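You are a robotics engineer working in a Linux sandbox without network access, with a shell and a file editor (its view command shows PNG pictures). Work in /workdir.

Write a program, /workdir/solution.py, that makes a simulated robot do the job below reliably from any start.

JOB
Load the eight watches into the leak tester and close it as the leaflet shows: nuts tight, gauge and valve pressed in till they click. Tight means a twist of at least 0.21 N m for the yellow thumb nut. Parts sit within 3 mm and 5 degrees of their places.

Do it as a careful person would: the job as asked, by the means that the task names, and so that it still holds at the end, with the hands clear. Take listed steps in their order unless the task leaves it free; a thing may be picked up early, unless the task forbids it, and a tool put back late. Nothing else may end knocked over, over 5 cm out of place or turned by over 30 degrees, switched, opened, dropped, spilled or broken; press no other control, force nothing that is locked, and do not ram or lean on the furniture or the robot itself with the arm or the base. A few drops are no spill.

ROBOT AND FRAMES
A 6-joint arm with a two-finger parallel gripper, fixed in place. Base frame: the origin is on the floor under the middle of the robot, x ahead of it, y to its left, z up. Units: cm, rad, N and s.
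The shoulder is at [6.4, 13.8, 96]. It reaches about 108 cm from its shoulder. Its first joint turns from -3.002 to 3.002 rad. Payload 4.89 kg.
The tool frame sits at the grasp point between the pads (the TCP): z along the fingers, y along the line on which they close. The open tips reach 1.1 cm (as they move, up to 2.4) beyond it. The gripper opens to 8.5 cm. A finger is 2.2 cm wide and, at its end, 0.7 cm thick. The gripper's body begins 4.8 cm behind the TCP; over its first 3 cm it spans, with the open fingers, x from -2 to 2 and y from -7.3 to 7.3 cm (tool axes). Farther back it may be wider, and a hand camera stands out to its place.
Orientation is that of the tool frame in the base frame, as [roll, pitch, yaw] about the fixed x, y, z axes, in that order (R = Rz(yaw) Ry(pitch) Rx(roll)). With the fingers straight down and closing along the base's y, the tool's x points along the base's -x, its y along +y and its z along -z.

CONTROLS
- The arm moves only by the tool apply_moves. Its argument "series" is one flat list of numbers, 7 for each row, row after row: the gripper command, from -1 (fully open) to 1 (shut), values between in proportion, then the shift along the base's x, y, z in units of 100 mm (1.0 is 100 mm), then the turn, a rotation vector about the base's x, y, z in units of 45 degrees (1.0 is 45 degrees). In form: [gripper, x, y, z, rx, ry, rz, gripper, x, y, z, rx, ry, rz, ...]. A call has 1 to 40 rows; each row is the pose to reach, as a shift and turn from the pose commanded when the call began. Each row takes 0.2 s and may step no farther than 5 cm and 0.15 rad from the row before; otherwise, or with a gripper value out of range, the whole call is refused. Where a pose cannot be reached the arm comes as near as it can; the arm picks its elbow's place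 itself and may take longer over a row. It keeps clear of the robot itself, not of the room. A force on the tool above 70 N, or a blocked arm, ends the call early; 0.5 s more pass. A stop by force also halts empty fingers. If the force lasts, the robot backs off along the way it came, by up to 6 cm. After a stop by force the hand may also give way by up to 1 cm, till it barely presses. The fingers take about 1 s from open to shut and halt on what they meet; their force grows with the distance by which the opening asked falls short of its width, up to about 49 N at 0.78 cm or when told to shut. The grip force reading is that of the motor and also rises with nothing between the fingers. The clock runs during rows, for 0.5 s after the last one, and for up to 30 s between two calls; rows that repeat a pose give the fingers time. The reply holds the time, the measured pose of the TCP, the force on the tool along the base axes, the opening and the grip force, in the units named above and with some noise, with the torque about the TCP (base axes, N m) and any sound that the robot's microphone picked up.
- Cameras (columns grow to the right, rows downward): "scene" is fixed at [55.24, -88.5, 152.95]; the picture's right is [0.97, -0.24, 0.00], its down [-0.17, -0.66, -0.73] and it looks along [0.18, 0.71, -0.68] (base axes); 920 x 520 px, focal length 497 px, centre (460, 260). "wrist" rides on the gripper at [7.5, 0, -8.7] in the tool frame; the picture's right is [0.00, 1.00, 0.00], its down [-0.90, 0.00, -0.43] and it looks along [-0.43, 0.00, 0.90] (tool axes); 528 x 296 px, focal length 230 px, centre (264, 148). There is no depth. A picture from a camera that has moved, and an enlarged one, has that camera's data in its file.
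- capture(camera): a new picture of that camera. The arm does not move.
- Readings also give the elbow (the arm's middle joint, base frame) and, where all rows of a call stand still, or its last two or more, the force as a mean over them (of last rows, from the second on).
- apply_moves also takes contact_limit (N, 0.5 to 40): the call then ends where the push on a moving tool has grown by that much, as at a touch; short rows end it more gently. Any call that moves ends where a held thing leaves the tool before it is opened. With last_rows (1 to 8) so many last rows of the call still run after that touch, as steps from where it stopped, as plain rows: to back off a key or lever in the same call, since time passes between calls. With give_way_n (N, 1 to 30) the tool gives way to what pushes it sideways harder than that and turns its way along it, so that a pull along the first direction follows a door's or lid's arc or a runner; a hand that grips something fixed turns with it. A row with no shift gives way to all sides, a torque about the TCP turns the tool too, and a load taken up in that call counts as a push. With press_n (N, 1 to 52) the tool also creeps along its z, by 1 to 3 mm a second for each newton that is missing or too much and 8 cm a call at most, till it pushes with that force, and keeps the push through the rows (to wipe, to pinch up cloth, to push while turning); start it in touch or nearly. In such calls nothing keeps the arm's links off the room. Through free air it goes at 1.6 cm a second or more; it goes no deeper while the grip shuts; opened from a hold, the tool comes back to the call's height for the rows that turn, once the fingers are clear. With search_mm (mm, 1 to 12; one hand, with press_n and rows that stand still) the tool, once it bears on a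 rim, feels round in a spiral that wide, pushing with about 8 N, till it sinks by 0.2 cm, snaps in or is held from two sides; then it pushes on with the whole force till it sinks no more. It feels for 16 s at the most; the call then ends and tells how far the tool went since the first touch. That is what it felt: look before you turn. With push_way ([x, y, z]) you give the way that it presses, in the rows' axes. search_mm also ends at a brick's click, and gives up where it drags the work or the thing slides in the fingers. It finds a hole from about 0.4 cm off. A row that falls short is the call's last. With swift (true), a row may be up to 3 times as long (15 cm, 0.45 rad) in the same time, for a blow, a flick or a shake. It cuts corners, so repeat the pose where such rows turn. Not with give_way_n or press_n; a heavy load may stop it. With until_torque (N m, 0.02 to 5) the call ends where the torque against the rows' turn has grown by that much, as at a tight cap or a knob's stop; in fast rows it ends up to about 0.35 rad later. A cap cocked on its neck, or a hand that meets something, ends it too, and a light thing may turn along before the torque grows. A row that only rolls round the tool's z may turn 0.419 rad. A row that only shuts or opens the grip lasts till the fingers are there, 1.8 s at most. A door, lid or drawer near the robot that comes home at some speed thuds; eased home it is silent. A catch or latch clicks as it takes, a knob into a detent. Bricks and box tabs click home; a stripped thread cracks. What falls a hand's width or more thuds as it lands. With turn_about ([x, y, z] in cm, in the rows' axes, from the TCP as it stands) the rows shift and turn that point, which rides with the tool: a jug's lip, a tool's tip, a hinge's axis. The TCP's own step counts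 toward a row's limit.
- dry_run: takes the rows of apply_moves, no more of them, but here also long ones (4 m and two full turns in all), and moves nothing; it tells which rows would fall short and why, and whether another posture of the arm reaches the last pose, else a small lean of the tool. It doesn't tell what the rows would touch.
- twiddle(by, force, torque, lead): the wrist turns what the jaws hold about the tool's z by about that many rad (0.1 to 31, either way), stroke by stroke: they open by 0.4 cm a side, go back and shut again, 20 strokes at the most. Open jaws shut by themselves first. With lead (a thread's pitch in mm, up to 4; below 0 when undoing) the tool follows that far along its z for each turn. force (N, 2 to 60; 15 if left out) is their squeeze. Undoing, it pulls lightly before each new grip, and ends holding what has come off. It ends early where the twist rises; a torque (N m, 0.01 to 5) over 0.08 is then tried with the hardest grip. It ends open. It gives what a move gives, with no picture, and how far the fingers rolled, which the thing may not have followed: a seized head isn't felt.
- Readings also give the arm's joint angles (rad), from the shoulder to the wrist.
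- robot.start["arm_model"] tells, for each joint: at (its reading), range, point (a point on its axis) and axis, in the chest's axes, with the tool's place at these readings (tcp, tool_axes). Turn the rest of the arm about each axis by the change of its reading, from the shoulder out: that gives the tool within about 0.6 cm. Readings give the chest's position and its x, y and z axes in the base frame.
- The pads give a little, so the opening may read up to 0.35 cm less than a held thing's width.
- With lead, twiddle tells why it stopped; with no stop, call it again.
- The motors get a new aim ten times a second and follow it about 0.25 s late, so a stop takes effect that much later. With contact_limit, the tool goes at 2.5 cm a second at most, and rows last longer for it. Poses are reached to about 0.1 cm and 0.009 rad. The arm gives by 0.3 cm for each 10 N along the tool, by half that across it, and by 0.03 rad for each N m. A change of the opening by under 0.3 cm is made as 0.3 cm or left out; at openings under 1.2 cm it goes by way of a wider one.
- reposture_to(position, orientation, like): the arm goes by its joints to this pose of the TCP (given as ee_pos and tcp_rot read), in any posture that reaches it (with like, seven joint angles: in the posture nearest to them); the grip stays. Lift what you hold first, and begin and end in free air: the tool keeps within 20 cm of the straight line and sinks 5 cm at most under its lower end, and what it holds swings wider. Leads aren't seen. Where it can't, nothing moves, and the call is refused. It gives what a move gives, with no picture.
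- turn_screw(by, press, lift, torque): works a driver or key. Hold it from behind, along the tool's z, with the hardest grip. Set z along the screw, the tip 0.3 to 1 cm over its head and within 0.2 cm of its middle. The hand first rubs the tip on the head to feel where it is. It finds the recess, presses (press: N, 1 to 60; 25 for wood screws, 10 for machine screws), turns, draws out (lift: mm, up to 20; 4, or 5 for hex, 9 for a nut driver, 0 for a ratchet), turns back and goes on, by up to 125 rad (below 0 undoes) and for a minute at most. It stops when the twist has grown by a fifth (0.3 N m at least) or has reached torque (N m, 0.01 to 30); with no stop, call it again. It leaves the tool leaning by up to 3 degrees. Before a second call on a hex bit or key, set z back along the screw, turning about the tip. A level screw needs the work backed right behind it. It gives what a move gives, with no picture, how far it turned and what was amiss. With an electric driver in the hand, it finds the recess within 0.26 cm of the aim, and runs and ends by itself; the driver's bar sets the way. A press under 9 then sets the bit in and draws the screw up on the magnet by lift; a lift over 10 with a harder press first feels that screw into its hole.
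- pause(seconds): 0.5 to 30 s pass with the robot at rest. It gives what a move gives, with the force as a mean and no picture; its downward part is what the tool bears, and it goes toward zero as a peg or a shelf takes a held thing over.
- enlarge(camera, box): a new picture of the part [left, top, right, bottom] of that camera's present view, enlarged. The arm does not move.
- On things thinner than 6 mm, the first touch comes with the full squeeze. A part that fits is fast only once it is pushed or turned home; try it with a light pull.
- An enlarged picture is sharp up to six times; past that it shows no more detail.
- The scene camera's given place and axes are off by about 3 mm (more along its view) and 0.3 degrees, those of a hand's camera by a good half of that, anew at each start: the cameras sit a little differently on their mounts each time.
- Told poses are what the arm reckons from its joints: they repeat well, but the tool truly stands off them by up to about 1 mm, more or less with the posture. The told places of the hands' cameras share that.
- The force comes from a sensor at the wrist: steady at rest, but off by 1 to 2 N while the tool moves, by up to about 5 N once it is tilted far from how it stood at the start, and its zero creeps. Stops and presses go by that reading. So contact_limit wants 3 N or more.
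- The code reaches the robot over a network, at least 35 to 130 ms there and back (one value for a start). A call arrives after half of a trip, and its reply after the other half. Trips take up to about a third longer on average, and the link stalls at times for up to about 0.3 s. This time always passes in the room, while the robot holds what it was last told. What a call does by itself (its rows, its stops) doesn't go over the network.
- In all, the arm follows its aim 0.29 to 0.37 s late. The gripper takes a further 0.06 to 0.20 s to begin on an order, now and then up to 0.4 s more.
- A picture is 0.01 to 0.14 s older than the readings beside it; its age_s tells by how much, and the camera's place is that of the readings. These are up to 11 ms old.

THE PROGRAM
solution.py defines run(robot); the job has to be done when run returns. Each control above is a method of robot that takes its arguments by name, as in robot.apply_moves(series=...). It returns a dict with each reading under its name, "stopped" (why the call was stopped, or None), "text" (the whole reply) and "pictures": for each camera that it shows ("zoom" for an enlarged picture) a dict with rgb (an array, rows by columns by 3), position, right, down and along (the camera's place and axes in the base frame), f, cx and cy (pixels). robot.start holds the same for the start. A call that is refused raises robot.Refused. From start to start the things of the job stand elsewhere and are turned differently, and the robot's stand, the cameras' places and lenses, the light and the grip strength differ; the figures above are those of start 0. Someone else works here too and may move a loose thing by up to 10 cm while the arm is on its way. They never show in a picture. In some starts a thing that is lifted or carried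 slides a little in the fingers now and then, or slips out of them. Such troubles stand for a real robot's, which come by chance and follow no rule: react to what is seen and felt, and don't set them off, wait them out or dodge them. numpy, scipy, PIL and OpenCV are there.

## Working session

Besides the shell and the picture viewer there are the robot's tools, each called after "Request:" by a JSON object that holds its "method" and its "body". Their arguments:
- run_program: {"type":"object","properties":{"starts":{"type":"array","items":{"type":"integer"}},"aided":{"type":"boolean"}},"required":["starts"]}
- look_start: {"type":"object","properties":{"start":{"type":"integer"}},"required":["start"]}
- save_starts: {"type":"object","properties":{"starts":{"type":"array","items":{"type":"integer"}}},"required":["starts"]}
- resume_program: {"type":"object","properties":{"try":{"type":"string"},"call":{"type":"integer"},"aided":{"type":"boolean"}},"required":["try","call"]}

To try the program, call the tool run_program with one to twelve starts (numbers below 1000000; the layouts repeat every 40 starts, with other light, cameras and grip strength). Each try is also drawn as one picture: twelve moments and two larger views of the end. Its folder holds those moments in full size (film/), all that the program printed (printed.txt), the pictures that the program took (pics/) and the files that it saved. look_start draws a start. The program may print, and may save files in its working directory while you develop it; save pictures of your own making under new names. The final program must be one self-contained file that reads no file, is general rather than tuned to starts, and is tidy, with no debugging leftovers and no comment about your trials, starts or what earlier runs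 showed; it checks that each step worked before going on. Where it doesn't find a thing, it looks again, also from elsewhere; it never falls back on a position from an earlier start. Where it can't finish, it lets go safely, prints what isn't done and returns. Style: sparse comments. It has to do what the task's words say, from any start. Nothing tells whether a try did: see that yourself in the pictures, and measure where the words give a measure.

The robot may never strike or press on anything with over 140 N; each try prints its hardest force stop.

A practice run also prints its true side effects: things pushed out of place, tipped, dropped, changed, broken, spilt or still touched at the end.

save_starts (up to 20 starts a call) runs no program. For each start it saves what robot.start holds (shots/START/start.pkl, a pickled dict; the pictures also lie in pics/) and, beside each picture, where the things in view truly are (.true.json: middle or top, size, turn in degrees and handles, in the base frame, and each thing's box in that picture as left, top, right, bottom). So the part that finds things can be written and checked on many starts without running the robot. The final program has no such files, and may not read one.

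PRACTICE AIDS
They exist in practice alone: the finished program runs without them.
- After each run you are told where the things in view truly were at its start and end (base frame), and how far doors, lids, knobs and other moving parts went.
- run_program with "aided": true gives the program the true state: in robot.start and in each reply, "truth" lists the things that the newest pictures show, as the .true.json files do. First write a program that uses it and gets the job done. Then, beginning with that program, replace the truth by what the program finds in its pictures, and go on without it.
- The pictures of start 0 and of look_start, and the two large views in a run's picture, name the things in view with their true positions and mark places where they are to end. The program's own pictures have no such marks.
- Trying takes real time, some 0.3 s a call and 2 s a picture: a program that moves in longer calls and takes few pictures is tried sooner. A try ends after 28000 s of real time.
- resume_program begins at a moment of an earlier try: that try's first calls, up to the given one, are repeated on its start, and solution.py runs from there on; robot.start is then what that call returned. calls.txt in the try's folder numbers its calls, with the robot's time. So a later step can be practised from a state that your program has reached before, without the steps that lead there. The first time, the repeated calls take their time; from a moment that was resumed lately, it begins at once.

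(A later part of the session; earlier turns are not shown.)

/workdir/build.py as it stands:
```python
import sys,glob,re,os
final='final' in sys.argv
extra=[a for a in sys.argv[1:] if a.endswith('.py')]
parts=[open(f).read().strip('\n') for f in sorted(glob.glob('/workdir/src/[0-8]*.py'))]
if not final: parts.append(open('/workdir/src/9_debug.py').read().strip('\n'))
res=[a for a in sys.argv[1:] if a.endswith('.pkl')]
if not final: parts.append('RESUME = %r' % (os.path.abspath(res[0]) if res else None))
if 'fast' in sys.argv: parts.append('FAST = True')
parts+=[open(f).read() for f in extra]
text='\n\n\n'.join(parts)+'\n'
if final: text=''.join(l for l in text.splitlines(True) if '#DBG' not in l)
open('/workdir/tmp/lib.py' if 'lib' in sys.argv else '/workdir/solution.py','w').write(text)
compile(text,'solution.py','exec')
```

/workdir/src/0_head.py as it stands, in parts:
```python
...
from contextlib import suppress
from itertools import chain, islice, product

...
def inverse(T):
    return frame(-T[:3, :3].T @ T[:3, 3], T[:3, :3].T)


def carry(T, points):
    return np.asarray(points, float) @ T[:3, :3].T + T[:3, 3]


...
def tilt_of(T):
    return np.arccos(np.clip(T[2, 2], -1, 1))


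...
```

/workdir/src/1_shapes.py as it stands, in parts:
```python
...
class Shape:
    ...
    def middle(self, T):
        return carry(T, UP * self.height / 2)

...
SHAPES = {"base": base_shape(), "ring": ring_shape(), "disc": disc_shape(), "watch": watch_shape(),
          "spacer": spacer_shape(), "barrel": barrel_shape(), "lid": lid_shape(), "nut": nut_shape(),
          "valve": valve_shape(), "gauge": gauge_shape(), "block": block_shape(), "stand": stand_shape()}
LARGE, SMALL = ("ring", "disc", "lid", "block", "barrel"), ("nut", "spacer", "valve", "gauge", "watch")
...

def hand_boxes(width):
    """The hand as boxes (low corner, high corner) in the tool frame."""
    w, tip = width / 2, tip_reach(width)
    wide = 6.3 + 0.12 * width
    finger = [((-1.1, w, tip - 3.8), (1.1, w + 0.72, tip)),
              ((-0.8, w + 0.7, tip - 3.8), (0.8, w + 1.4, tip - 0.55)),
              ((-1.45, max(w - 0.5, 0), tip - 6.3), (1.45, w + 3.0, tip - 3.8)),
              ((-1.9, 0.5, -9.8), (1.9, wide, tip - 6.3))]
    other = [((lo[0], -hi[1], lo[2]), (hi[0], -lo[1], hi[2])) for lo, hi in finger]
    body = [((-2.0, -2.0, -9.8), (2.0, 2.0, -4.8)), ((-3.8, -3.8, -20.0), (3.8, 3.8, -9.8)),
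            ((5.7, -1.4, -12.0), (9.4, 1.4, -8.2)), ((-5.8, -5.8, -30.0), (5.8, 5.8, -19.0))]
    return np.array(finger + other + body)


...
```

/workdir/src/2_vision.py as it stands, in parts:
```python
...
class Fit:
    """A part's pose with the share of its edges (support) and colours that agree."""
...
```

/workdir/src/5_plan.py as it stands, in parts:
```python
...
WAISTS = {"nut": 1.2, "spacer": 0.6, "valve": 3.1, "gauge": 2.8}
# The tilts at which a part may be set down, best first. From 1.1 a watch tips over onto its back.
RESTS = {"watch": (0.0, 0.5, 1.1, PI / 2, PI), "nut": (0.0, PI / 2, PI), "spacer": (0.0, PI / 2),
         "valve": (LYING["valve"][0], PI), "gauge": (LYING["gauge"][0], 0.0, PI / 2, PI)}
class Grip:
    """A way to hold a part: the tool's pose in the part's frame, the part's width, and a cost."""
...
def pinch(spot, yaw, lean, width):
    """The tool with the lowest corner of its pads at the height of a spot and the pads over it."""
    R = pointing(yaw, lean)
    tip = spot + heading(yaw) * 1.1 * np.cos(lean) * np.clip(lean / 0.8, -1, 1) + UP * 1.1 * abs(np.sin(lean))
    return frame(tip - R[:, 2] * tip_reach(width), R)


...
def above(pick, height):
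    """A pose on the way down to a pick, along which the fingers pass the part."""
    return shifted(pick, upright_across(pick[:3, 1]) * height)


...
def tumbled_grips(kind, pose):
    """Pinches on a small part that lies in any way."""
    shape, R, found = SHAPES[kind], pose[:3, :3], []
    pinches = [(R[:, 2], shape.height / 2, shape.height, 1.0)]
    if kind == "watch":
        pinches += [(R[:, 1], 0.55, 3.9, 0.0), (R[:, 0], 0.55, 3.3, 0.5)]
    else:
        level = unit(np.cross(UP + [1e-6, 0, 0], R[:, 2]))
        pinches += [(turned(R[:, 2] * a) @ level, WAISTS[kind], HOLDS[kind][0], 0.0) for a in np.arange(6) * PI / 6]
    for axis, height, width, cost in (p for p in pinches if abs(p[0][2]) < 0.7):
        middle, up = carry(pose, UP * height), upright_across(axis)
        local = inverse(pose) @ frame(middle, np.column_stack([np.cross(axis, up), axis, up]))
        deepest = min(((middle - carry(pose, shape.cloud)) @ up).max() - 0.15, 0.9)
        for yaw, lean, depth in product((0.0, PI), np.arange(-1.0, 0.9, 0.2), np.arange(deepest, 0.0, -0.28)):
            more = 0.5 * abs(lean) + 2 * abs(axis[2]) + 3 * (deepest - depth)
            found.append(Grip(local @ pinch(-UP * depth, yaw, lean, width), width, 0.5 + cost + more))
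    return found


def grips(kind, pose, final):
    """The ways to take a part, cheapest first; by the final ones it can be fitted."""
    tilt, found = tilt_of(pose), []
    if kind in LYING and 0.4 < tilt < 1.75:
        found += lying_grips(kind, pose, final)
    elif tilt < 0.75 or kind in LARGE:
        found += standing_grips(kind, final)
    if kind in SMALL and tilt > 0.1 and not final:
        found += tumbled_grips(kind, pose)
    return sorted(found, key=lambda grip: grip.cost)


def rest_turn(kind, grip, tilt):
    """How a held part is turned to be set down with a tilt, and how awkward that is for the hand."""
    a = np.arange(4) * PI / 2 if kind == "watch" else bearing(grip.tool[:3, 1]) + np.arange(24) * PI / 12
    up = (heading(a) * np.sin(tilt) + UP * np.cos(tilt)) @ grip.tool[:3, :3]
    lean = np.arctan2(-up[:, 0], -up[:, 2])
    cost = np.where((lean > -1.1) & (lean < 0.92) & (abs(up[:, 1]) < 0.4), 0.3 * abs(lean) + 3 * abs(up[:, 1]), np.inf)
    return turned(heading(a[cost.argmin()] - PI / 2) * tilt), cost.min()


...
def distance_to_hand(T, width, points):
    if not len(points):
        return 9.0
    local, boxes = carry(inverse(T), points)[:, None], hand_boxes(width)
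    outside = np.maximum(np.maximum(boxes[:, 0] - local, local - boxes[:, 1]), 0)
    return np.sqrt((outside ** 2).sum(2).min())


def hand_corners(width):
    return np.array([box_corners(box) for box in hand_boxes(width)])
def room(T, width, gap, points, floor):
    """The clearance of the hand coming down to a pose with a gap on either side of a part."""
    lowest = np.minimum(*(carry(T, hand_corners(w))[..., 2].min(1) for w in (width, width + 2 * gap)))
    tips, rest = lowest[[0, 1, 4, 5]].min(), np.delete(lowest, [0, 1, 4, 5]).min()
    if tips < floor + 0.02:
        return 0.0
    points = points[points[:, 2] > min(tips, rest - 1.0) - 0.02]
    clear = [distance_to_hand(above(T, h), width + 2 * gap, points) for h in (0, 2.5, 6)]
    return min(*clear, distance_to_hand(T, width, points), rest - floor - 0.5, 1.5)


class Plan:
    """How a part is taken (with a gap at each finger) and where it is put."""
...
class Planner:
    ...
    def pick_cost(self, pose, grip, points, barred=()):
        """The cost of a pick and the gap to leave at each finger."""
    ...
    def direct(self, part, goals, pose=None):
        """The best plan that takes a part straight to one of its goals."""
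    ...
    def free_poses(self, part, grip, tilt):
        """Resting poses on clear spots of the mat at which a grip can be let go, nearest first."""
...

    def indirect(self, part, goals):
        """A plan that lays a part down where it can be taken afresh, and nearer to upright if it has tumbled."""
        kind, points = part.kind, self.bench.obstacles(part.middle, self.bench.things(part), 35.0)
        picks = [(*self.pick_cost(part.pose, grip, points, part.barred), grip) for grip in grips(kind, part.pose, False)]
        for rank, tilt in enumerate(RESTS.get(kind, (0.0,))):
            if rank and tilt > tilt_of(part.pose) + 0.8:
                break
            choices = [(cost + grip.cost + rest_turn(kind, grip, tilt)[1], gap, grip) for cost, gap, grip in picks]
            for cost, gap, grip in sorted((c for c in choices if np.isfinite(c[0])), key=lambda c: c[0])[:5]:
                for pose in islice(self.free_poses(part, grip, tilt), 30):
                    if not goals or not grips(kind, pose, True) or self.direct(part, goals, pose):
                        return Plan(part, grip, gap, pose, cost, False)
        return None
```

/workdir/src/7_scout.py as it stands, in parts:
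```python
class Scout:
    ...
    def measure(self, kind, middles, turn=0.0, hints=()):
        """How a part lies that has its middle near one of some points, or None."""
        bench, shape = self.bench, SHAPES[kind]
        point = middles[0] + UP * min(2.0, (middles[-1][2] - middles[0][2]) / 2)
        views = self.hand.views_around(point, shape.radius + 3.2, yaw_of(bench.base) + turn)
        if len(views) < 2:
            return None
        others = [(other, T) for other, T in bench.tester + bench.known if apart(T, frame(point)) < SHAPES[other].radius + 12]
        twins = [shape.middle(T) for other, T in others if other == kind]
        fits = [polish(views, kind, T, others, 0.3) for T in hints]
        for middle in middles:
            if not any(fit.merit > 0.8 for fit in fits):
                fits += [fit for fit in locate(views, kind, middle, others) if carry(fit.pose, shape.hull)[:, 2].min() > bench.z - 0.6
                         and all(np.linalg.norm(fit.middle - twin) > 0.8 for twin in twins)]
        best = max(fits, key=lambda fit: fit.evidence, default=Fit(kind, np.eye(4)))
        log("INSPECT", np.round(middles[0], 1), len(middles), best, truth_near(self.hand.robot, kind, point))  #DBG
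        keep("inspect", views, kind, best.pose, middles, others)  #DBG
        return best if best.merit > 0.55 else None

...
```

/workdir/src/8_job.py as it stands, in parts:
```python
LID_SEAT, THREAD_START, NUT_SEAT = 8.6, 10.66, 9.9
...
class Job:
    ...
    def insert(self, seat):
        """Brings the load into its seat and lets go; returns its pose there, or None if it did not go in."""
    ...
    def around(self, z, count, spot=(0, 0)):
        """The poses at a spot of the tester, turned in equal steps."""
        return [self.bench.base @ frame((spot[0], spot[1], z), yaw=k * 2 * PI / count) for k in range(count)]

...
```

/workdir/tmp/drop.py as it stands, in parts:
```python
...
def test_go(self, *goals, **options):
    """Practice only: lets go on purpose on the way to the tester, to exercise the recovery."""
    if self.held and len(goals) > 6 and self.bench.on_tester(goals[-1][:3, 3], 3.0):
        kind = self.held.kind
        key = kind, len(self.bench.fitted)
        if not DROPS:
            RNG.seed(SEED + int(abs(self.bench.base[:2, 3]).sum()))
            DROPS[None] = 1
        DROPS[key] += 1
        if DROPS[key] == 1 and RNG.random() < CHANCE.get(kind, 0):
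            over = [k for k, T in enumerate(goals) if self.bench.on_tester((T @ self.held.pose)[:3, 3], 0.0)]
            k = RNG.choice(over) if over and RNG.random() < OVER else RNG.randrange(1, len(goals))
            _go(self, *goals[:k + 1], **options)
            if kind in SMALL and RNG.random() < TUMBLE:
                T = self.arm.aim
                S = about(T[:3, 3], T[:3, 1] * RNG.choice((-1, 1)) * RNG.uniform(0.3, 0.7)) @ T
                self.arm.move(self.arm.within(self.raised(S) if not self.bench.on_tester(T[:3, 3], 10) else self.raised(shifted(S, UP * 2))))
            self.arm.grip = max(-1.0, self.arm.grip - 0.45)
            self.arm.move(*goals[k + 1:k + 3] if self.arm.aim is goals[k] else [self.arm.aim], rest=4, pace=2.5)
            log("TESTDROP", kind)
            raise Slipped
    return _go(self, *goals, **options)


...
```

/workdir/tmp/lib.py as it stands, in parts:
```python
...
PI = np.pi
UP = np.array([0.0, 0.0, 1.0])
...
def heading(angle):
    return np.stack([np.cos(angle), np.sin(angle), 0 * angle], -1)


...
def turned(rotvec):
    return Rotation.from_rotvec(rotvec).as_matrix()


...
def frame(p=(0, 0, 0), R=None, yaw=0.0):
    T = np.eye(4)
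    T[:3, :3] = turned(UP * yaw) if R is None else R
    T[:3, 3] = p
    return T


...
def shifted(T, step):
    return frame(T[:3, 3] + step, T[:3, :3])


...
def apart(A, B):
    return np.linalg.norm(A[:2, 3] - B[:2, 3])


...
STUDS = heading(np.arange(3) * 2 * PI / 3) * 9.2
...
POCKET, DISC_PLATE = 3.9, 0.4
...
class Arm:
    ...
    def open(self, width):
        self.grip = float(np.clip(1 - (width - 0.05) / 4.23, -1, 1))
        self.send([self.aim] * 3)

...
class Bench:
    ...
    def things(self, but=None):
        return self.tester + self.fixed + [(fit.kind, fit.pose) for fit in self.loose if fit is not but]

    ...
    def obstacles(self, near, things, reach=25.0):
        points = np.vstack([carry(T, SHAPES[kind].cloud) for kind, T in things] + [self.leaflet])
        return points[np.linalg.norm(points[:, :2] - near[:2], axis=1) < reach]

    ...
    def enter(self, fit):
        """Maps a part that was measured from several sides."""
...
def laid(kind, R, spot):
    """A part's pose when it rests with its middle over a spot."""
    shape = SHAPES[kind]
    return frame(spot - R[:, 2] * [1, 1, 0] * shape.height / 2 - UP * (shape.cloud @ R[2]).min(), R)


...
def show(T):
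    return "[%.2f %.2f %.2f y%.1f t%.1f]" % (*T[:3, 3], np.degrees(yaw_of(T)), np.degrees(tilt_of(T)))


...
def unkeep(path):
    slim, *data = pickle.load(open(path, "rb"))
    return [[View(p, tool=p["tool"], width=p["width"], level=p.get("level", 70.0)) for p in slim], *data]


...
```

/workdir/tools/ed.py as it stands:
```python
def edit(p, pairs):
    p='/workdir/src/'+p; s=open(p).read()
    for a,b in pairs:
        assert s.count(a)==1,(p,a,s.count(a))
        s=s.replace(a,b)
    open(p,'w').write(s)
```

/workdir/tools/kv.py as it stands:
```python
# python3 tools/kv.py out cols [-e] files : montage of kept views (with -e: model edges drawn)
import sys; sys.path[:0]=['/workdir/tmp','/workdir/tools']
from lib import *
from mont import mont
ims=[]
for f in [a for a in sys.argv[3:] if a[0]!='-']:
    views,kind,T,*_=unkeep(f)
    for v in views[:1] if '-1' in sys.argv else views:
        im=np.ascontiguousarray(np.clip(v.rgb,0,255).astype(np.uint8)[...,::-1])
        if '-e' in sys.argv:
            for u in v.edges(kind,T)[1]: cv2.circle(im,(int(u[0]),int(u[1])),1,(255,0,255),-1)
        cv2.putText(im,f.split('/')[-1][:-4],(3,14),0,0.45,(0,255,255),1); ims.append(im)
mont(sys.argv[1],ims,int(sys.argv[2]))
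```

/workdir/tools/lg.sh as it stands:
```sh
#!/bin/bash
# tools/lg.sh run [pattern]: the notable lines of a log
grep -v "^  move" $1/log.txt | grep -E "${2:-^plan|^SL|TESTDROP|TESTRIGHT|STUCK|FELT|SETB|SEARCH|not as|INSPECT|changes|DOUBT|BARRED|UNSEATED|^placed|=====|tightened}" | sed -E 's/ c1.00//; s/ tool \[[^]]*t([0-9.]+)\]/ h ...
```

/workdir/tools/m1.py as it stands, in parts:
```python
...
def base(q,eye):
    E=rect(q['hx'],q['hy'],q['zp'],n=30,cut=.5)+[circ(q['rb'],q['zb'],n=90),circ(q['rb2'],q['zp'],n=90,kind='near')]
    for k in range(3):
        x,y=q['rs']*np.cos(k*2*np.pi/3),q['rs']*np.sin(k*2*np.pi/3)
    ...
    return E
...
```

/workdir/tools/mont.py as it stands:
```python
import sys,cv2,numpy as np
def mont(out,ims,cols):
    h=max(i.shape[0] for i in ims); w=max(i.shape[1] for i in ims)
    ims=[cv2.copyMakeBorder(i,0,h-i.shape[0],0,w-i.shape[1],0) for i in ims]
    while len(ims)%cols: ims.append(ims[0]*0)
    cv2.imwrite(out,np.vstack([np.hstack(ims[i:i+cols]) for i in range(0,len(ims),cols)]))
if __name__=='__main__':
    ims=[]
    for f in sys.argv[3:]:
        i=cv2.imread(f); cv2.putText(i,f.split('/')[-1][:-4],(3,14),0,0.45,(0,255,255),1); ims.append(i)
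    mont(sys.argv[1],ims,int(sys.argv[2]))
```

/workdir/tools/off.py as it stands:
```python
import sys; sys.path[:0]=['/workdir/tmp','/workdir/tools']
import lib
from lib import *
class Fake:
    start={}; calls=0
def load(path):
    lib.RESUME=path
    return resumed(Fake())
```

```bash
cd /workdir && tools/lg.sh runs/019_start6 | awk '/===== barrel/{f=1} f' | grep -v "^SEARCH" | cut -c1-150 | head -50; python3 tools/kv.py tmp/a.png 3 -e runs/019_start6/k*placed_lid* $(ls runs/019_start6/k*placed_nut* | head -2)
```

```text
===== barrel call 539 time 1121.0 cpu 136
changes []
plan barrel[81.05 1.75 73.99 y0.0 t0.1] s0.90 n260 final hand179.9 cost 0.41 0.8 to0.0
placed barrel[75.98 -18.43 76.09 y-14.9 t0.1] s0.72 n148 [-0.05 0.02 0.00 y0.0 t0.1]
===== lid call 561 time 1159.0 cpu 140
changes []
plan lid[87.11 -48.58 73.99 y62.3 t0.0] s0.97 n200 final hand171.4 cost 0.73 0.8 to0.0
placed lid[76.07 -18.47 82.61 y119.8 t0.1] s0.88 n258 [-0.04 -0.04 0.02 y-0.3 t0.1]
===== nuts call 599 time 1201.5 cpu 142
plan nut[70.42 -45.17 74.00 y6.7 t0.0] s0.95 n100 final hand180.0 cost 0.40 0.8 to0.0
TESTDROP nut
SLIPPED nut [82.24 -27.15 88.10 y24.9 t32.6] 1225.0 4.51 0.0 heard: thud
changes []
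plan nut[65.65 -64.93 73.99 y-0.7 t0.0] s0.85 n97 final hand180.0 cost 0.40 0.8 to0.0
placed nut[85.22 -18.47 84.65 y25.7 t0.7] s0.96 n100 [-0.01 -0.03 0.00 y-0.2 t0.7]
plan nut[59.88 -52.82 73.99 y38.2 t0.0] s0.75 c0.99 n102 final hand180.0 cost 0.41 0.8 to0.0
placed nut[71.42 -10.50 84.65 y82.8 t0.3] s0.98 n102 [0.01 -0.02 0.00 y5.5 t0.3]
plan nut[91.43 -40.10 73.99 y8.3 t0.0] s0.85 n104 RELAY hand171.4 cost 0.57 0.8 to0.0
plan nut[84.00 -36.00 73.99 y8.3 t0.0] s0.00 c0.00 n0 final hand180.0 cost 0.41 0.8 to0.0
TESTDROP nut
SLIPPED nut [71.49 -26.74 89.03 y26.8 t24.0] 1355.0 4.43 0.2 heard: thud
changes []
INSPECT [ 66.  -26.9  78.2] 1 nut[66.96 -27.08 76.60 y62.2 t63.6] s0.29 c0.59 n275 TRUTH [([85.2, -18.5, 85.6], -77.0, 0)]
INSPECT [ 66.9 -58.6  76.2] 1 nut[67.37 -58.15 74.89 y7.8 t79.0] s0.32 c0.67 n179 TRUTH [([85.2, -18.5, 85.6], -77.0, 0)]
INSPECT [ 91.8 -58.8  75.3] 1 nut[90.68 -58.90 75.40 y95.9 t90.0] s0.67 c0.99 n272 TRUTH [([85.2, -18.5, 85.6], -77.0, 0)]
plan nut[90.68 -58.90 75.40 y95.9 t90.0] s0.67 c0.99 n272 RELAY hand142.9 cost 4.94 0.45 to90.0
changes []
INSPECT [ 78.3 -46.3  75.3] 1 nut[77.07 -46.45 75.38 y96.1 t90.1] s0.71 n317 TRUTH [([85.2, -18.5, 85.6], -77.0, 0)]
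plan nut[77.07 -46.45 75.38 y96.1 t90.1] s0.71 n317 RELAY hand180.0 cost 0.73 0.8 to90.0
SLIPPED nut [77.07 -46.10 78.46 y95.7 t90.0] 1524.4 2.44 0.0 
changes []
INSPECT [ 78.1 -45.4  75.2] 1 nut[76.83 -45.61 75.40 y97.4 t90.1] s0.74 c0.94 n317 TRUTH [([85.2, -18.5, 85.6], -77.0, 0)]
plan nut[76.83 -45.61 75.40 y97.4 t90.1] s0.74 c0.94 n317 RELAY hand180.0 cost 0.73 0.8 to90.0
changes []
INSPECT [ 78.3 -45.9  75.2] 1 nut[77.02 -46.13 75.46 y-83.2 t90.1] s0.73 n317 TRUTH [([85.2, -18.5, 85.6], -77.0, 0)]
plan nut[77.02 -46.13 75.46 y-83.2 t90.1] s0.73 n317 RELAY hand180.0 cost 0.73 0.8 to90.0
changes []
INSPECT [ 78.4 -45.9  75.2] 1 nut[77.07 -46.10 75.42 y-83.5 t90.1] s0.75 n317 TRUTH [([85.2, -18.5, 85.6], -77.0, 0)]
plan nut[77.07 -46.10 75.42 y-83.5 t90.1] s0.75 n317 RELAY hand180.0 cost 0.73 0.8 to90.0
changes []
INSPECT [ 78.4 -45.9  75.3] 1 nut[77.02 -46.10 75.42 y96.6 t90.0] s0.74 c0.95 n317 TRUTH [([85.2, -18.5, 85.6], -77.0, 0)]
plan nut[77.02 -46.10 75.42 y96.6 t90.0] s0.74 c0.95 n317 RELAY hand180.0 cost 0.73 0.8 to90.0
changes []
INSPECT [ 78.4 -45.9  75.3] 1 nut[77.04 -46.10 75.44 y-84.1 t90.1] s0.75 n317 TRUTH [([85.2, -18.5, 85.6], -77.0, 0)]
plan nut[77.04 -46.10 75.44 y-84.1 t90.1] s0.75 n317 RELAY hand180.0 cost 0.73 0.8 to90.0
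changes []
INSPECT [ 78.6 -45.8  75.3] 1 nut[77.33 -46.02 75.41 y96.0 t90.1] s0.74 c0.96 n317 TRUTH [([85.2, -18.5, 85.6], -77.0, 0)]
plan nut[77.33 -46.02 75.41 y96.0 t90.1] s0.74 c0.96 n317 RELAY hand180.0 cost 0.73 0.8 to90.0
changes []
INSPECT [ 78.4 -45.9  75.3] 1 nut[77.05 -46.07 75.42 y-84.9 t90.1] s0.73 n316 TRUTH [([85.2, -18.5, 85.6], -77.0, 0)]
```

View /workdir/tmp/a.png

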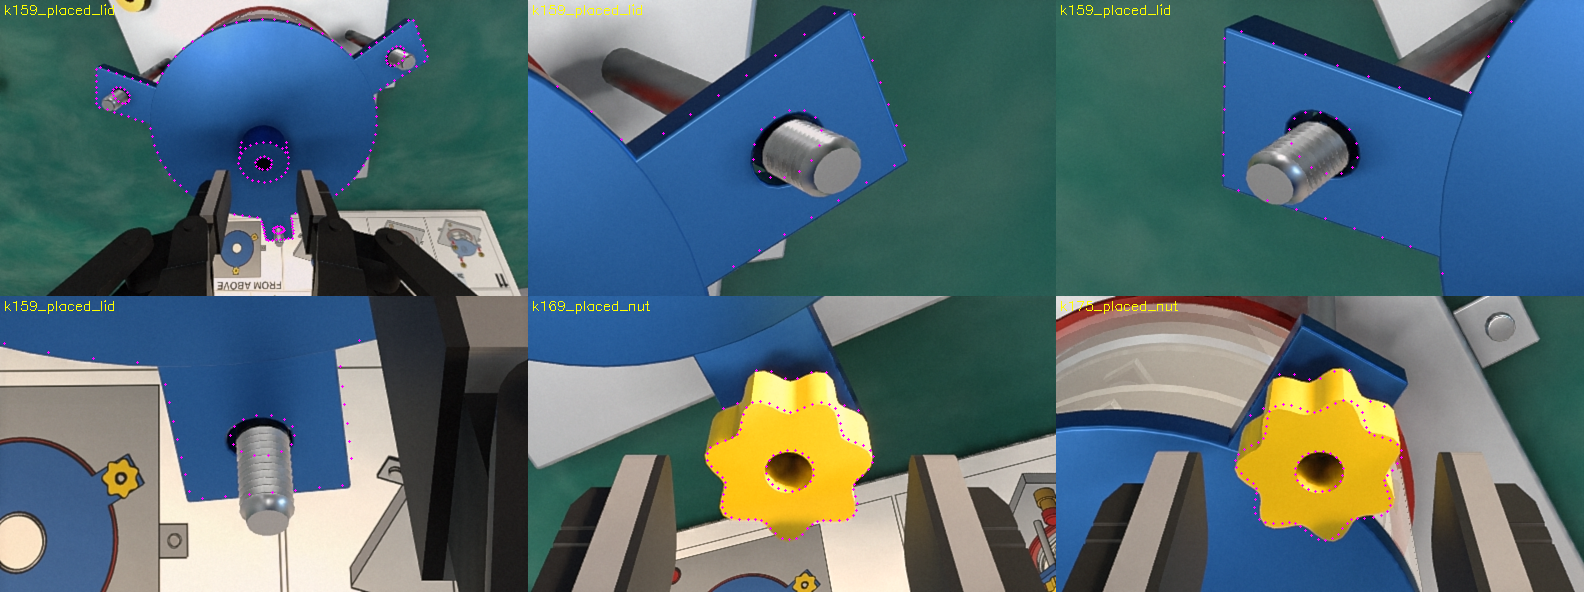

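```bash
cd /workdir && python3 build.py lib && ls runs/019_start{0,3,6,11}/c*.pkl | tr '\n' ' '; for s in 0 3 6 11; do ls runs/019_start$s/k*inspect* | xargs -n1 basename | tr '\n' ' ' | cut -c1-400; echo; done; cat > tmp/t4.py <<'E'
import sys,glob,time; sys.path[:0]=['/workdir/tmp','/workdir/tools']
from off import *
def case(cp,k):
    job=load(cp); b=job.bench
    views,kind,T,mids,others=unkeep(k)
    b.loose=[f for f in b.loose if f.kind!=kind and apart(f.pose,T)>3]
    f=Fit(kind,T); b.enter(f)
    return job,f
def goals_for(job,kind):
    if kind=='nut': return job.around(THREAD_START,14,STUDS[1])
    if kind=='spacer': return job.around(4.4,24)
    disc=[T for k,T in job.bench.fitted if k=='disc'][-1]
    return [disc @ frame(heading(a) * POCKET + UP * DISC_PLATE, yaw=a) for a in np.arange(4) * PI / 2]
E
```

```text
runs/019_start0/c031.pkl runs/019_start0/c058.pkl runs/019_start0/c080.pkl runs/019_start0/c154.pkl runs/019_start0/c196.pkl runs/019_start0/c219.pkl runs/019_start0/c311.pkl runs/019_start11/c031.pkl runs/019_start11/c049.pkl runs/019_start11/c071.pkl runs/019_start3/c031.pkl runs/019_start3/c073.pkl runs/019_start3/c095.pkl runs/019_start3/c168.pkl runs/019_start6/c031.pkl runs/019_start6/c049.pkl runs/019_start6/c071.pkl runs/019_start6/c176.pkl runs/019_start6/c210.pkl runs/019_start6/c412.pkl runs/019_start6/c514.pkl runs/019_start6/c539.pkl runs/019_start6/c561.pkl runs/019_start6/c599.pkl k012_inspect_ring.pkl k043_inspect_spacer.pkl k083_inspect_spacer.pkl 

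k012_inspect_ring.pkl k047_inspect_spacer.pkl 

k061_inspect_disc.pkl k062_inspect_disc.pkl k064_inspect_disc.pkl k068_inspect_disc.pkl k069_inspect_disc.pkl k074_inspect_disc.pkl k085_inspect_disc.pkl k086_inspect_disc.pkl k088_inspect_disc.pkl k106_inspect_disc.pkl k143_inspect_spacer.pkl k185_inspect_nut.pkl k188_inspect_nut.pkl k193_inspect_nut.pkl k200_inspect_nut.pkl k207_inspect_nut.pkl k214_inspect_nut.pkl k221_inspect_nut.pkl k228_insp

k023_inspect_watch.pkl k039_inspect_watch.pkl k064_inspect_watch.pkl k074_inspect_watch.pkl k081_inspect_watch.pkl k094_inspect_watch.pkl k095_inspect_watch.pkl k097_inspect_watch.pkl k102_inspect_watch.pkl k110_inspect_watch.pkl k115_inspect_watch.pkl k118_inspect_watch.pkl k121_inspect_watch.pkl k124_inspect_watch.pkl 
```

```bash
cd /workdir && tools/lg.sh runs/019_start6 | awk '/===== upper disc/{f=1} /===== upper watches/{f=0} f' | cut -c1-160 | head -40; python3 tools/kv.py tmp/a.png 3 -e runs/019_start0/k083_insp* runs/019_start3/k047_insp* runs/019_start11/k064_insp* runs/019_start6/k061_insp* runs/019_start6/k106_insp*
```

```text
===== upper disc call 210 time 384.7 cpu 25
plan disc[61.58 4.97 74.02 y68.7 t0.2] s0.97 n200 final hand179.8 cost 0.43 0.8 to0.0
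TESTDROP disc
SLIPPED disc [67.31 -4.41 86.67 y77.1 t0.3] 406.7 2.39 31.1 
SEARCH disc 1
changes [[76.7, -18.8, 77.0]]
INSPECT [67.3 -4.4 75. ] 1 disc[64.23 -5.43 77.33 y86.9 t35.8] s0.12 c0.50 n575 TRUTH [([76.0, -18.4, 77.6], 180.0, 0)]
INSPECT [ 76.7 -18.6  80.6] 2 disc[71.98 -14.38 77.71 y-0.8 t11.1] s0.15 c0.69 n411 TRUTH [([76.0, -18.4, 77.6], 180.0, 0)]
INSPECT [67.3 -4.4 75. ] 1 disc[66.33 -5.62 76.92 y84.6 t18.0] s0.07 c0.67 n582 TRUTH [([76.0, -18.4, 77.6], 180.0, 0)]
INSPECT [84.1 -3.6 75.1] 1 disc[84.27 -3.50 74.27 y6.5 t7.6] s0.08 c0.65 n600 TRUTH [([76.0, -18.4, 77.6], 180.0, 0)]
INSPECT [ 82.5 -34.3  75.1] 4 disc[77.01 -29.40 84.55 y86.4 t28.1] s0.12 c0.71 n325 TRUTH [([76.0, -18.4, 77.6], 180.0, 0)]
INSPECT [82.   8.3 75. ] 1 disc[81.83 8.20 74.50 y13.0 t8.7] s0.10 c0.50 n600 TRUTH [([82.1, 14.3, 91.6], -8.0, 18)]
changes [[76.0, -18.8, 77.0]]
INSPECT [67.3 -4.4 75. ] 1 disc[67.27 -4.26 74.37 y44.4 t7.1] s0.09 c0.67 n592 TRUTH [([76.0, -18.4, 77.6], 180.0, 0)]
INSPECT [ 76.  -18.6  80.6] 2 disc[74.78 -20.91 78.33 y13.7 t30.2] s0.14 c0.67 n395 TRUTH [([76.0, -18.4, 77.6], 180.0, 0)]
INSPECT [67.3 -4.4 75. ] 1 disc[67.44 -3.21 76.61 y27.7 t12.6] s0.11 c0.58 n595 TRUTH [([76.0, -18.4, 77.6], 180.0, 0)]
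changes [[76.7, -18.8, 77.0]]
SETBACK the arm was stopped on its way
SEARCH disc 1
changes [[68.2, -5.9, 77.0]]
INSPECT [67.3 -4.4 75. ] 1 disc[67.14 1.04 74.05 y73.6 t0.1] s0.98 n600 TRUTH [([67.1, 1.0, 74.8], -17.0, 0)]
plan disc[67.14 1.04 73.99 y73.6 t0.0] s0.98 n600 final hand180.0 cost 0.42 0.8 to0.0
placed disc[76.01 -18.44 79.63 y90.0 t0.1] s0.95 n248 [0.02 0.00 0.04 y-0.1 t0.1]
```

View /workdir/tmp/a.png

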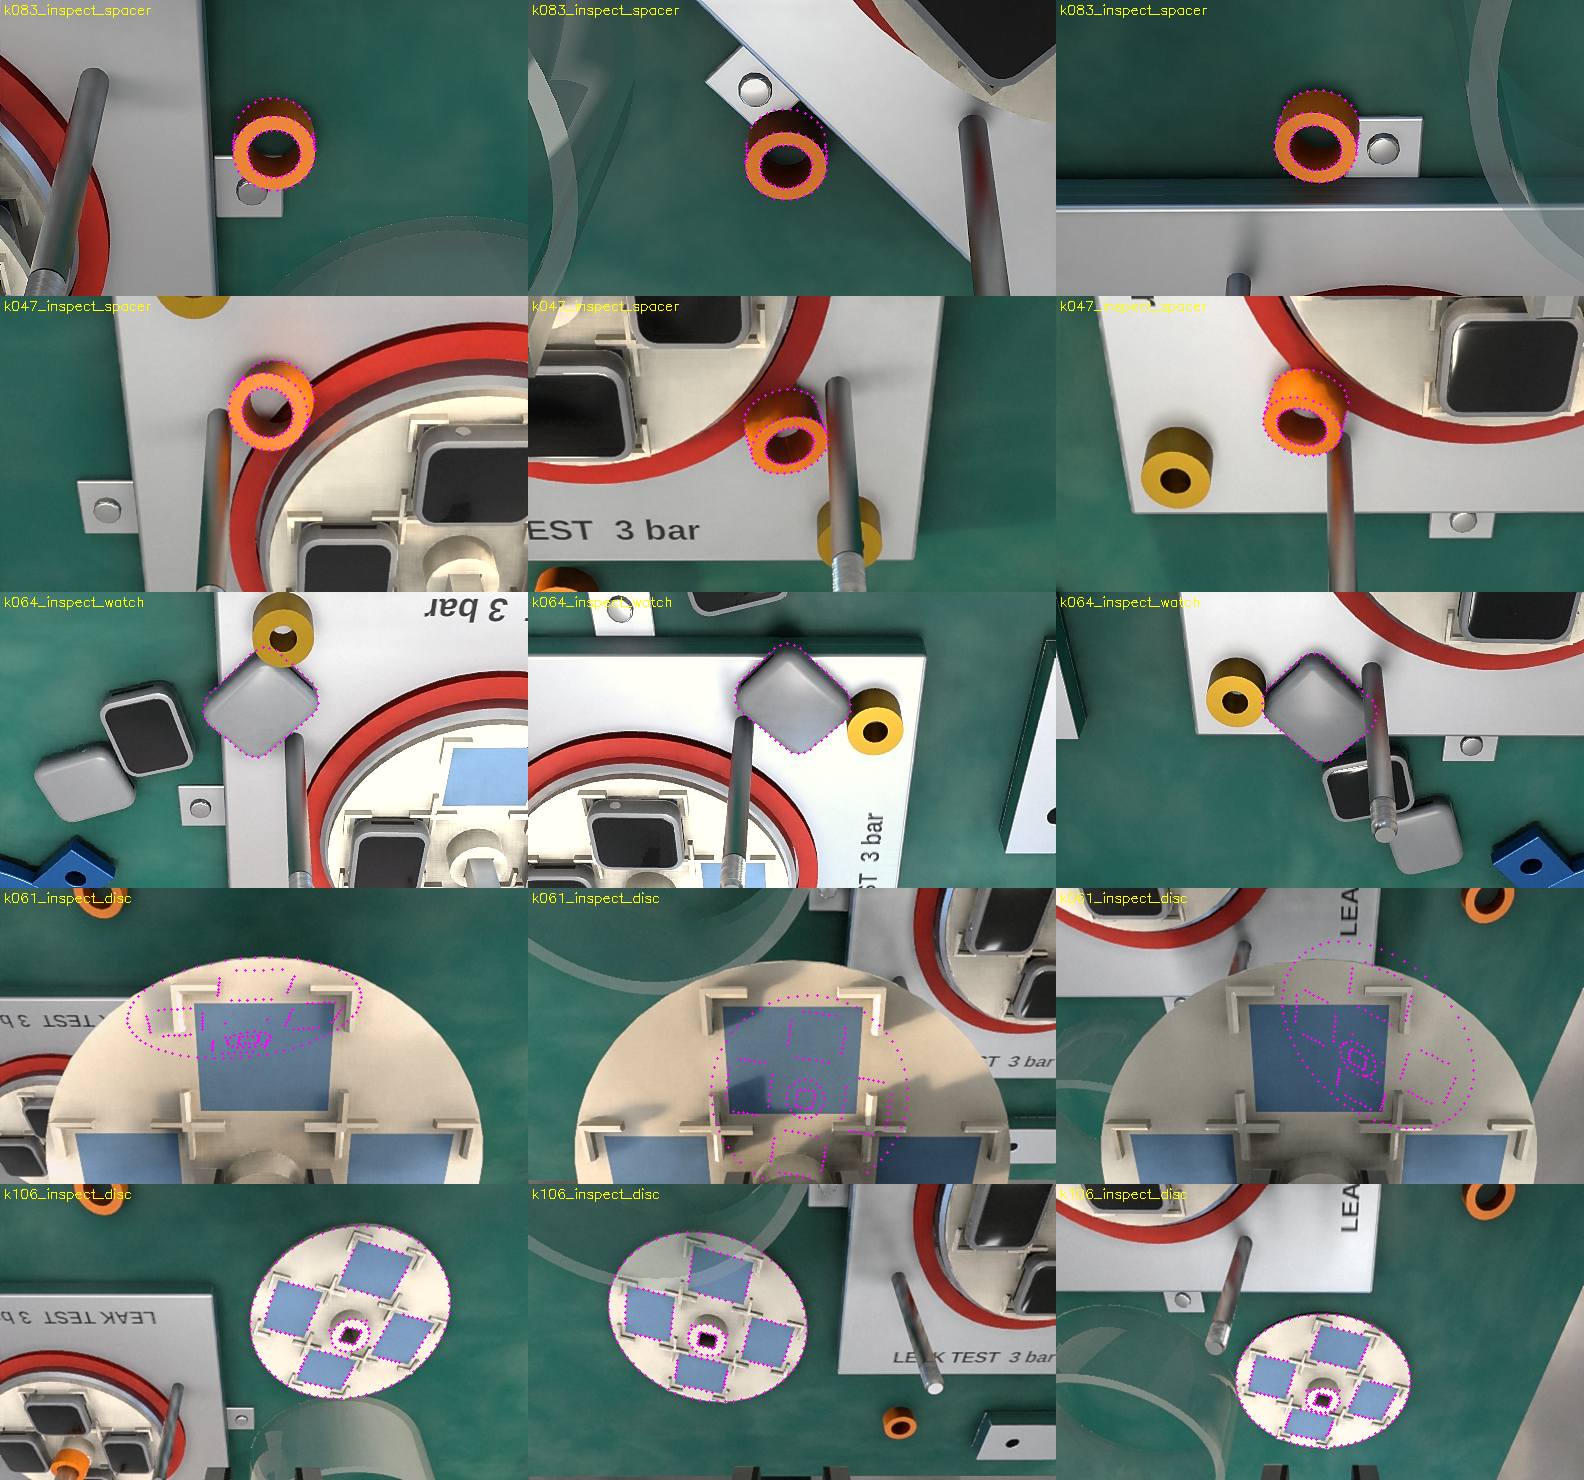

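```bash
cd /workdir && sed -i 's/self.arm.grip = max(-1.0, self.arm.grip - 0.45)/self.arm.grip = max(-1.0, 1 - (self.held.width + 1.6) \/ 4.23)/' tmp/drop.py && cp -r src tmp/src_v2 && cat > tmp/e.py <<'E'
import sys; sys.path.insert(0,'/workdir/tools')
from ed import edit
edit('5_plan.py',[
('''best first. From 1.1 a watch tips over onto its back.
RESTS = {"watch": (0.0, 0.5, 1.1, PI / 2, PI), "nut": (0.0, PI / 2, PI), "spacer": (0.0, PI / 2),''','''best first. From the small ones it tips upright.
RESTS = {"watch": (0.0, 0.5, 1.1, PI / 2, PI), "nut": (0.0, 0.35, PI / 2, PI), "spacer": (0.0, 0.7, PI / 2),'''),
('''    """Pinches on a small part that lies in any way."""''','''    """Pinches on a small part that lies in any way, also shallow and off its middle."""'''),
('''for a in np.arange(6) * PI / 6]
    for axis''','''for a in np.arange(9) * PI / 9]
    for axis'''),
('''        for yaw, lean, depth in product((0.0, PI), np.arange(-1.0, 0.9, 0.2), np.arange(deepest, 0.0, -0.28)):
            more = 0.5 * abs(lean) + 2 * abs(axis[2]) + 3 * (deepest - depth)
            found.append(Grip(local @ pinch(-UP * depth, yaw, lean, width), width, 0.5 + cost + more))
''','''        asides = (0.0, 0.5, -0.5, 1.0, -1.0) if kind == "watch" else (0.0, 0.4, -0.4)
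        for yaw, lean, depth, aside in product((0.0, PI), np.arange(-1.0, 0.9, 0.2), np.arange(deepest, -0.2, -0.28), asides):
            more = 0.5 * abs(lean) + 2 * abs(axis[2]) + 3 * (deepest - depth) + 1.2 * abs(aside)
            found.append(Grip(local @ pinch([aside, 0, -depth], yaw, lean, width), width, 0.8 + cost + more))
'''),
('''    if kind in SMALL and tilt > 0.1 and not final:''','''    if kind in SMALL and not final:'''),
('''    cost = np.where((lean > -1.1) & (lean < 0.92) & (abs(up[:, 1]) < 0.4), 0.3 * abs(lean) + 3 * abs(up[:, 1]), np.inf)
''','''    under = ((SHAPES[kind].hull - grip.tool[:3, 3]) @ grip.tool[:3, :3] @ up.T).min(0) - (hand_corners(grip.width)[[0, 4]] @ up.T).min((0, 1))
    cost = np.where((lean > -1.1) & (lean < 0.92) & (abs(up[:, 1]) < 0.4) & (under < 0.25), 0.3 * abs(lean) + 3 * abs(up[:, 1]), np.inf)
'''),
('''    if not len(points):
        return 9.0
    local, boxes = carry(inverse(T), points)[:, None], hand_boxes(width)
    outside = np.maximum(np.maximum(boxes[:, 0] - local, local - boxes[:, 1]), 0)
    return np.sqrt((outside ** 2).sum(2).min())


def hand_corners''','''    local, boxes = (points - T[:3, 3]) @ T[:3, :3], hand_boxes(width)
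    local = local[(abs(local[:, 1]) < 9.0) & (abs(local[:, 0]) < np.where(local[:, 2] < -6.7, 11.0, 3.5)) & (local[:, 2] < 4.0), None]
    outside = np.maximum(np.maximum(boxes[:, 0] - local, local - boxes[:, 1]), 0)
    return np.sqrt((outside ** 2).sum(2).min(initial=2.25))


@lru_cache(maxsize=None)
def hand_corners'''),
('''    clear = [distance_to_hand(above(T, h), width + 2 * gap, points) for h in (0, 2.5, 6)]
    return min(*clear, distance_to_hand(T, width, points), rest - floor - 0.5, 1.5)
''','''    clear = rest - floor - 0.5
    for height, opening in ((0, width + 2 * gap), (0, width), (1.2, width + 2 * gap), (2.5, width + 2 * gap), (6, width + 2 * gap)):
        if clear > 0:
            clear = min(clear, distance_to_hand(above(T, height), opening, points))
    return clear
'''),
])
s=open('/workdir/src/5_plan.py').read()
i=s.index('    def indirect(self')
s=s[:i]+'''    def picks(self, part, pose, tilt):
        """Cost, gap and grip of the picks from a pose after which a part can be set down with a tilt."""
        points = self.bench.obstacles(pose[:3, 3], self.bench.things(part), 35.0)
        choices = [(grip.cost + rest_turn(part.kind, grip, tilt)[1], grip) for grip in grips(part.kind, pose, False)]
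        for cost, grip in sorted((c for c in choices if np.isfinite(c[0])), key=lambda c: c[0]):
            more, gap = self.pick_cost(pose, grip, points, part.barred if pose is part.pose else ())
            if np.isfinite(more):
                yield cost + more, gap, grip

    def indirect(self, part, goals):
        """A plan that lays a part down where it can be taken afresh, and nearer to upright if it has tumbled."""
        rests = RESTS.get(part.kind, (0.0,))
        for rank, tilt in enumerate(rests):
            if rank and tilt > tilt_of(part.pose) + 0.8:
                break
            for cost, gap, grip in sorted(islice(self.picks(part, part.pose, tilt), 30), key=lambda c: c[0])[:5]:
                for pose in islice(self.free_poses(part, grip, tilt), 12 if rank else 30):
                    if not goals or self.direct(part, goals, pose) or any(any(self.picks(part, pose, t)) for t in rests[:rank]):
                        return Plan(part, grip, gap, pose, cost, False)
        return None
'''
open('/workdir/src/5_plan.py','w').write(s)
edit('0_head.py',[('from itertools','from functools import lru_cache\nfrom itertools')])
edit('1_shapes.py',[('def hand_boxes(width):','@lru_cache(maxsize=None)\ndef hand_boxes(width):')])
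E
python3 tmp/e.py && python3 build.py lib && cat > tmp/t5.py <<'E'
exec(open('/workdir/tmp/t4.py').read())
for cp,k in (('019_start0/c311','019_start0/k083_inspect_spacer'),('019_start3/c168','019_start3/k047_inspect_spacer'),('019_start11/c071','019_start11/k064_inspect_watch'),('019_start6/c599','019_start6/k200_inspect_nut'),('019_start6/c599','019_start6/k193_inspect_nut')):
    job,f=case('runs/'+cp+'.pkl','runs/'+k+'.pkl'); g=goals_for(job,f.kind); t=time.time()
    p=job.planner.direct(f,g) or job.planner.indirect(f,g)
    print(f,len(grips(f.kind,f.pose,False)),p and (p.final,show(f.pose@p.grip.tool),round(p.cost,2),p.gap,show(p.goal)),round(time.time()-t,1))
E
python3 tmp/t5.py
```

```text
spacer[84.08 9.30 74.03 y-0.5 t0.0] s0.00 c0.00 n0 1776 (False, '[84.04 9.09 77.31 y-100.0 t168.5]', np.float64(3.48), 0.8, '[80.13 13.64 74.81 y27.3 t40.1]') 66.1
spacer[65.50 -24.77 75.96 y-3.1 t17.0] s0.00 c0.00 n0 2076 (False, '[64.47 -25.22 79.04 y144.3 t159.8]', np.float64(5.22), 0.25, '[66.00 -36.00 73.99 y-1.4 t0.0]') 3.3
watch[69.41 -32.84 76.66 y-134.8 t179.8] s0.00 c0.00 n0 600 (False, '[70.72 -31.52 78.36 y-135.0 t134.2]', np.float64(4.21), 0.8, '[69.86 -40.53 75.58 y90.6 t90.0]') 0.6
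nut[77.07 -46.45 75.38 y96.1 t90.1] s0.00 c0.00 n0 1440 (False, '[78.46 -46.30 77.01 y6.0 t168.5]', np.float64(1.5), 0.8, '[77.74 -40.19 74.50 y73.1 t20.1]') 0.4
nut[90.68 -58.90 75.40 y95.9 t90.0] s0.00 c0.00 n0 1440 (False, '[91.16 -58.18 77.23 y-161.0 t140.9]', np.float64(3.59), 0.25, '[71.06 -52.10 75.48 y95.8 t90.0]') 0.7
```

```bash
cd /workdir && cat > tmp/t6.py <<'E'
exec(open('/workdir/tmp/t4.py').read())
rng=np.random.default_rng(int(sys.argv[3]))
job=load(sys.argv[1]); b=job.bench; kind=sys.argv[2]; shape=SHAPES[kind]
b.loose=[f for f in b.loose if f.kind!=kind]
pts=b.obstacles(b.base[:3,3],b.things(),30); tree=cKDTree(pts)
n=bad=0; t0=time.time(); slow=0
while n<60:
    xy=rng.uniform(-14,14,2)
    tilt=rng.choice([0,0,PI,PI/2,rng.uniform(0,0.7),PI-rng.uniform(0,0.7)])
    if kind=='spacer' and tilt>2: tilt=PI-tilt
    R=turned(UP*rng.uniform(0,2*PI))@turned(heading(rng.integers(4)*PI/2)*tilt)
    T=laid(kind,R,carry(b.base,[*xy,0]))
    z=0
    for z in np.arange(12,-0.01,-0.1):
        if tree.query(carry(shifted(T,UP*z),shape.cloud))[0].min()<0.3: break
    else: z=0.2
    T=shifted(T,UP*(z-0.2))
    # needs support round its middle
    P=carry(T,shape.cloud); d=tree.query(P)[0]; c=P[(d<0.45)|(P[:,2]<b.z+0.1)]
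    m=shape.middle(T)
    if len(c)<3 or cv2.pointPolygonTest(cv2.convexHull(c[:,:2].astype(np.float32)),(float(m[0]),float(m[1])),True)<-0.15: continue
    if z>8 and kind!='nut': continue
    n+=1
    f=Fit(kind,T); f.inspected=True; b.loose.append(f); t=time.time()
    p=job.planner.indirect(f,None); slow=max(slow,time.time()-t)
    b.loose.remove(f)
    if not p: bad+=1; print('  none',np.round(xy,1),show(inverse(b.base)@T))
print(sys.argv[1:],'bad',bad,'of',n,'slowest',round(slow,1))
E
(python3 tmp/t6.py runs/019_start6/c071.pkl watch 0; python3 tmp/t6.py runs/019_start6/c514.pkl spacer 0) & (python3 tmp/t6.py runs/019_start0/c219.pkl watch 1;  python3 tmp/t6.py runs/019_start6/c599.pkl nut 0); wait
```

```text
['runs/019_start6/c071.pkl', 'watch', '0'] bad 0 of 60 slowest 5.7
  none [10.3  3.7] [10.41 3.66 3.12 y70.8 t166.3]
['runs/019_start0/c219.pkl', 'watch', '1'] bad 1 of 60 slowest 9.1
  none [8.1 1.6] [8.10 1.59 2.10 y-103.5 t0.0]
['runs/019_start6/c514.pkl', 'spacer', '0'] bad 1 of 60 slowest 6.0
['runs/019_start6/c599.pkl', 'nut', '0'] bad 0 of 60 slowest 7.6
```

```bash
cd /workdir && grep -n "def picks" src/5_plan.py && cat > tmp/e.py <<'E'
import sys; sys.path.insert(0,'/workdir/tools')
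from ed import edit
edit('7_scout.py',[('''        return best if best.merit > 0.55 else None''','''        return best if best.support > 0.55 and best.colour > 0.55 and best.seen > 40 else None''')])
E
python3 tmp/e.py && python3 build.py && grep -c "" solution.py && tail -3 solution.py
```

```text
237:    def picks(self, part, pose, tilt):
2296


RESUME = None
```

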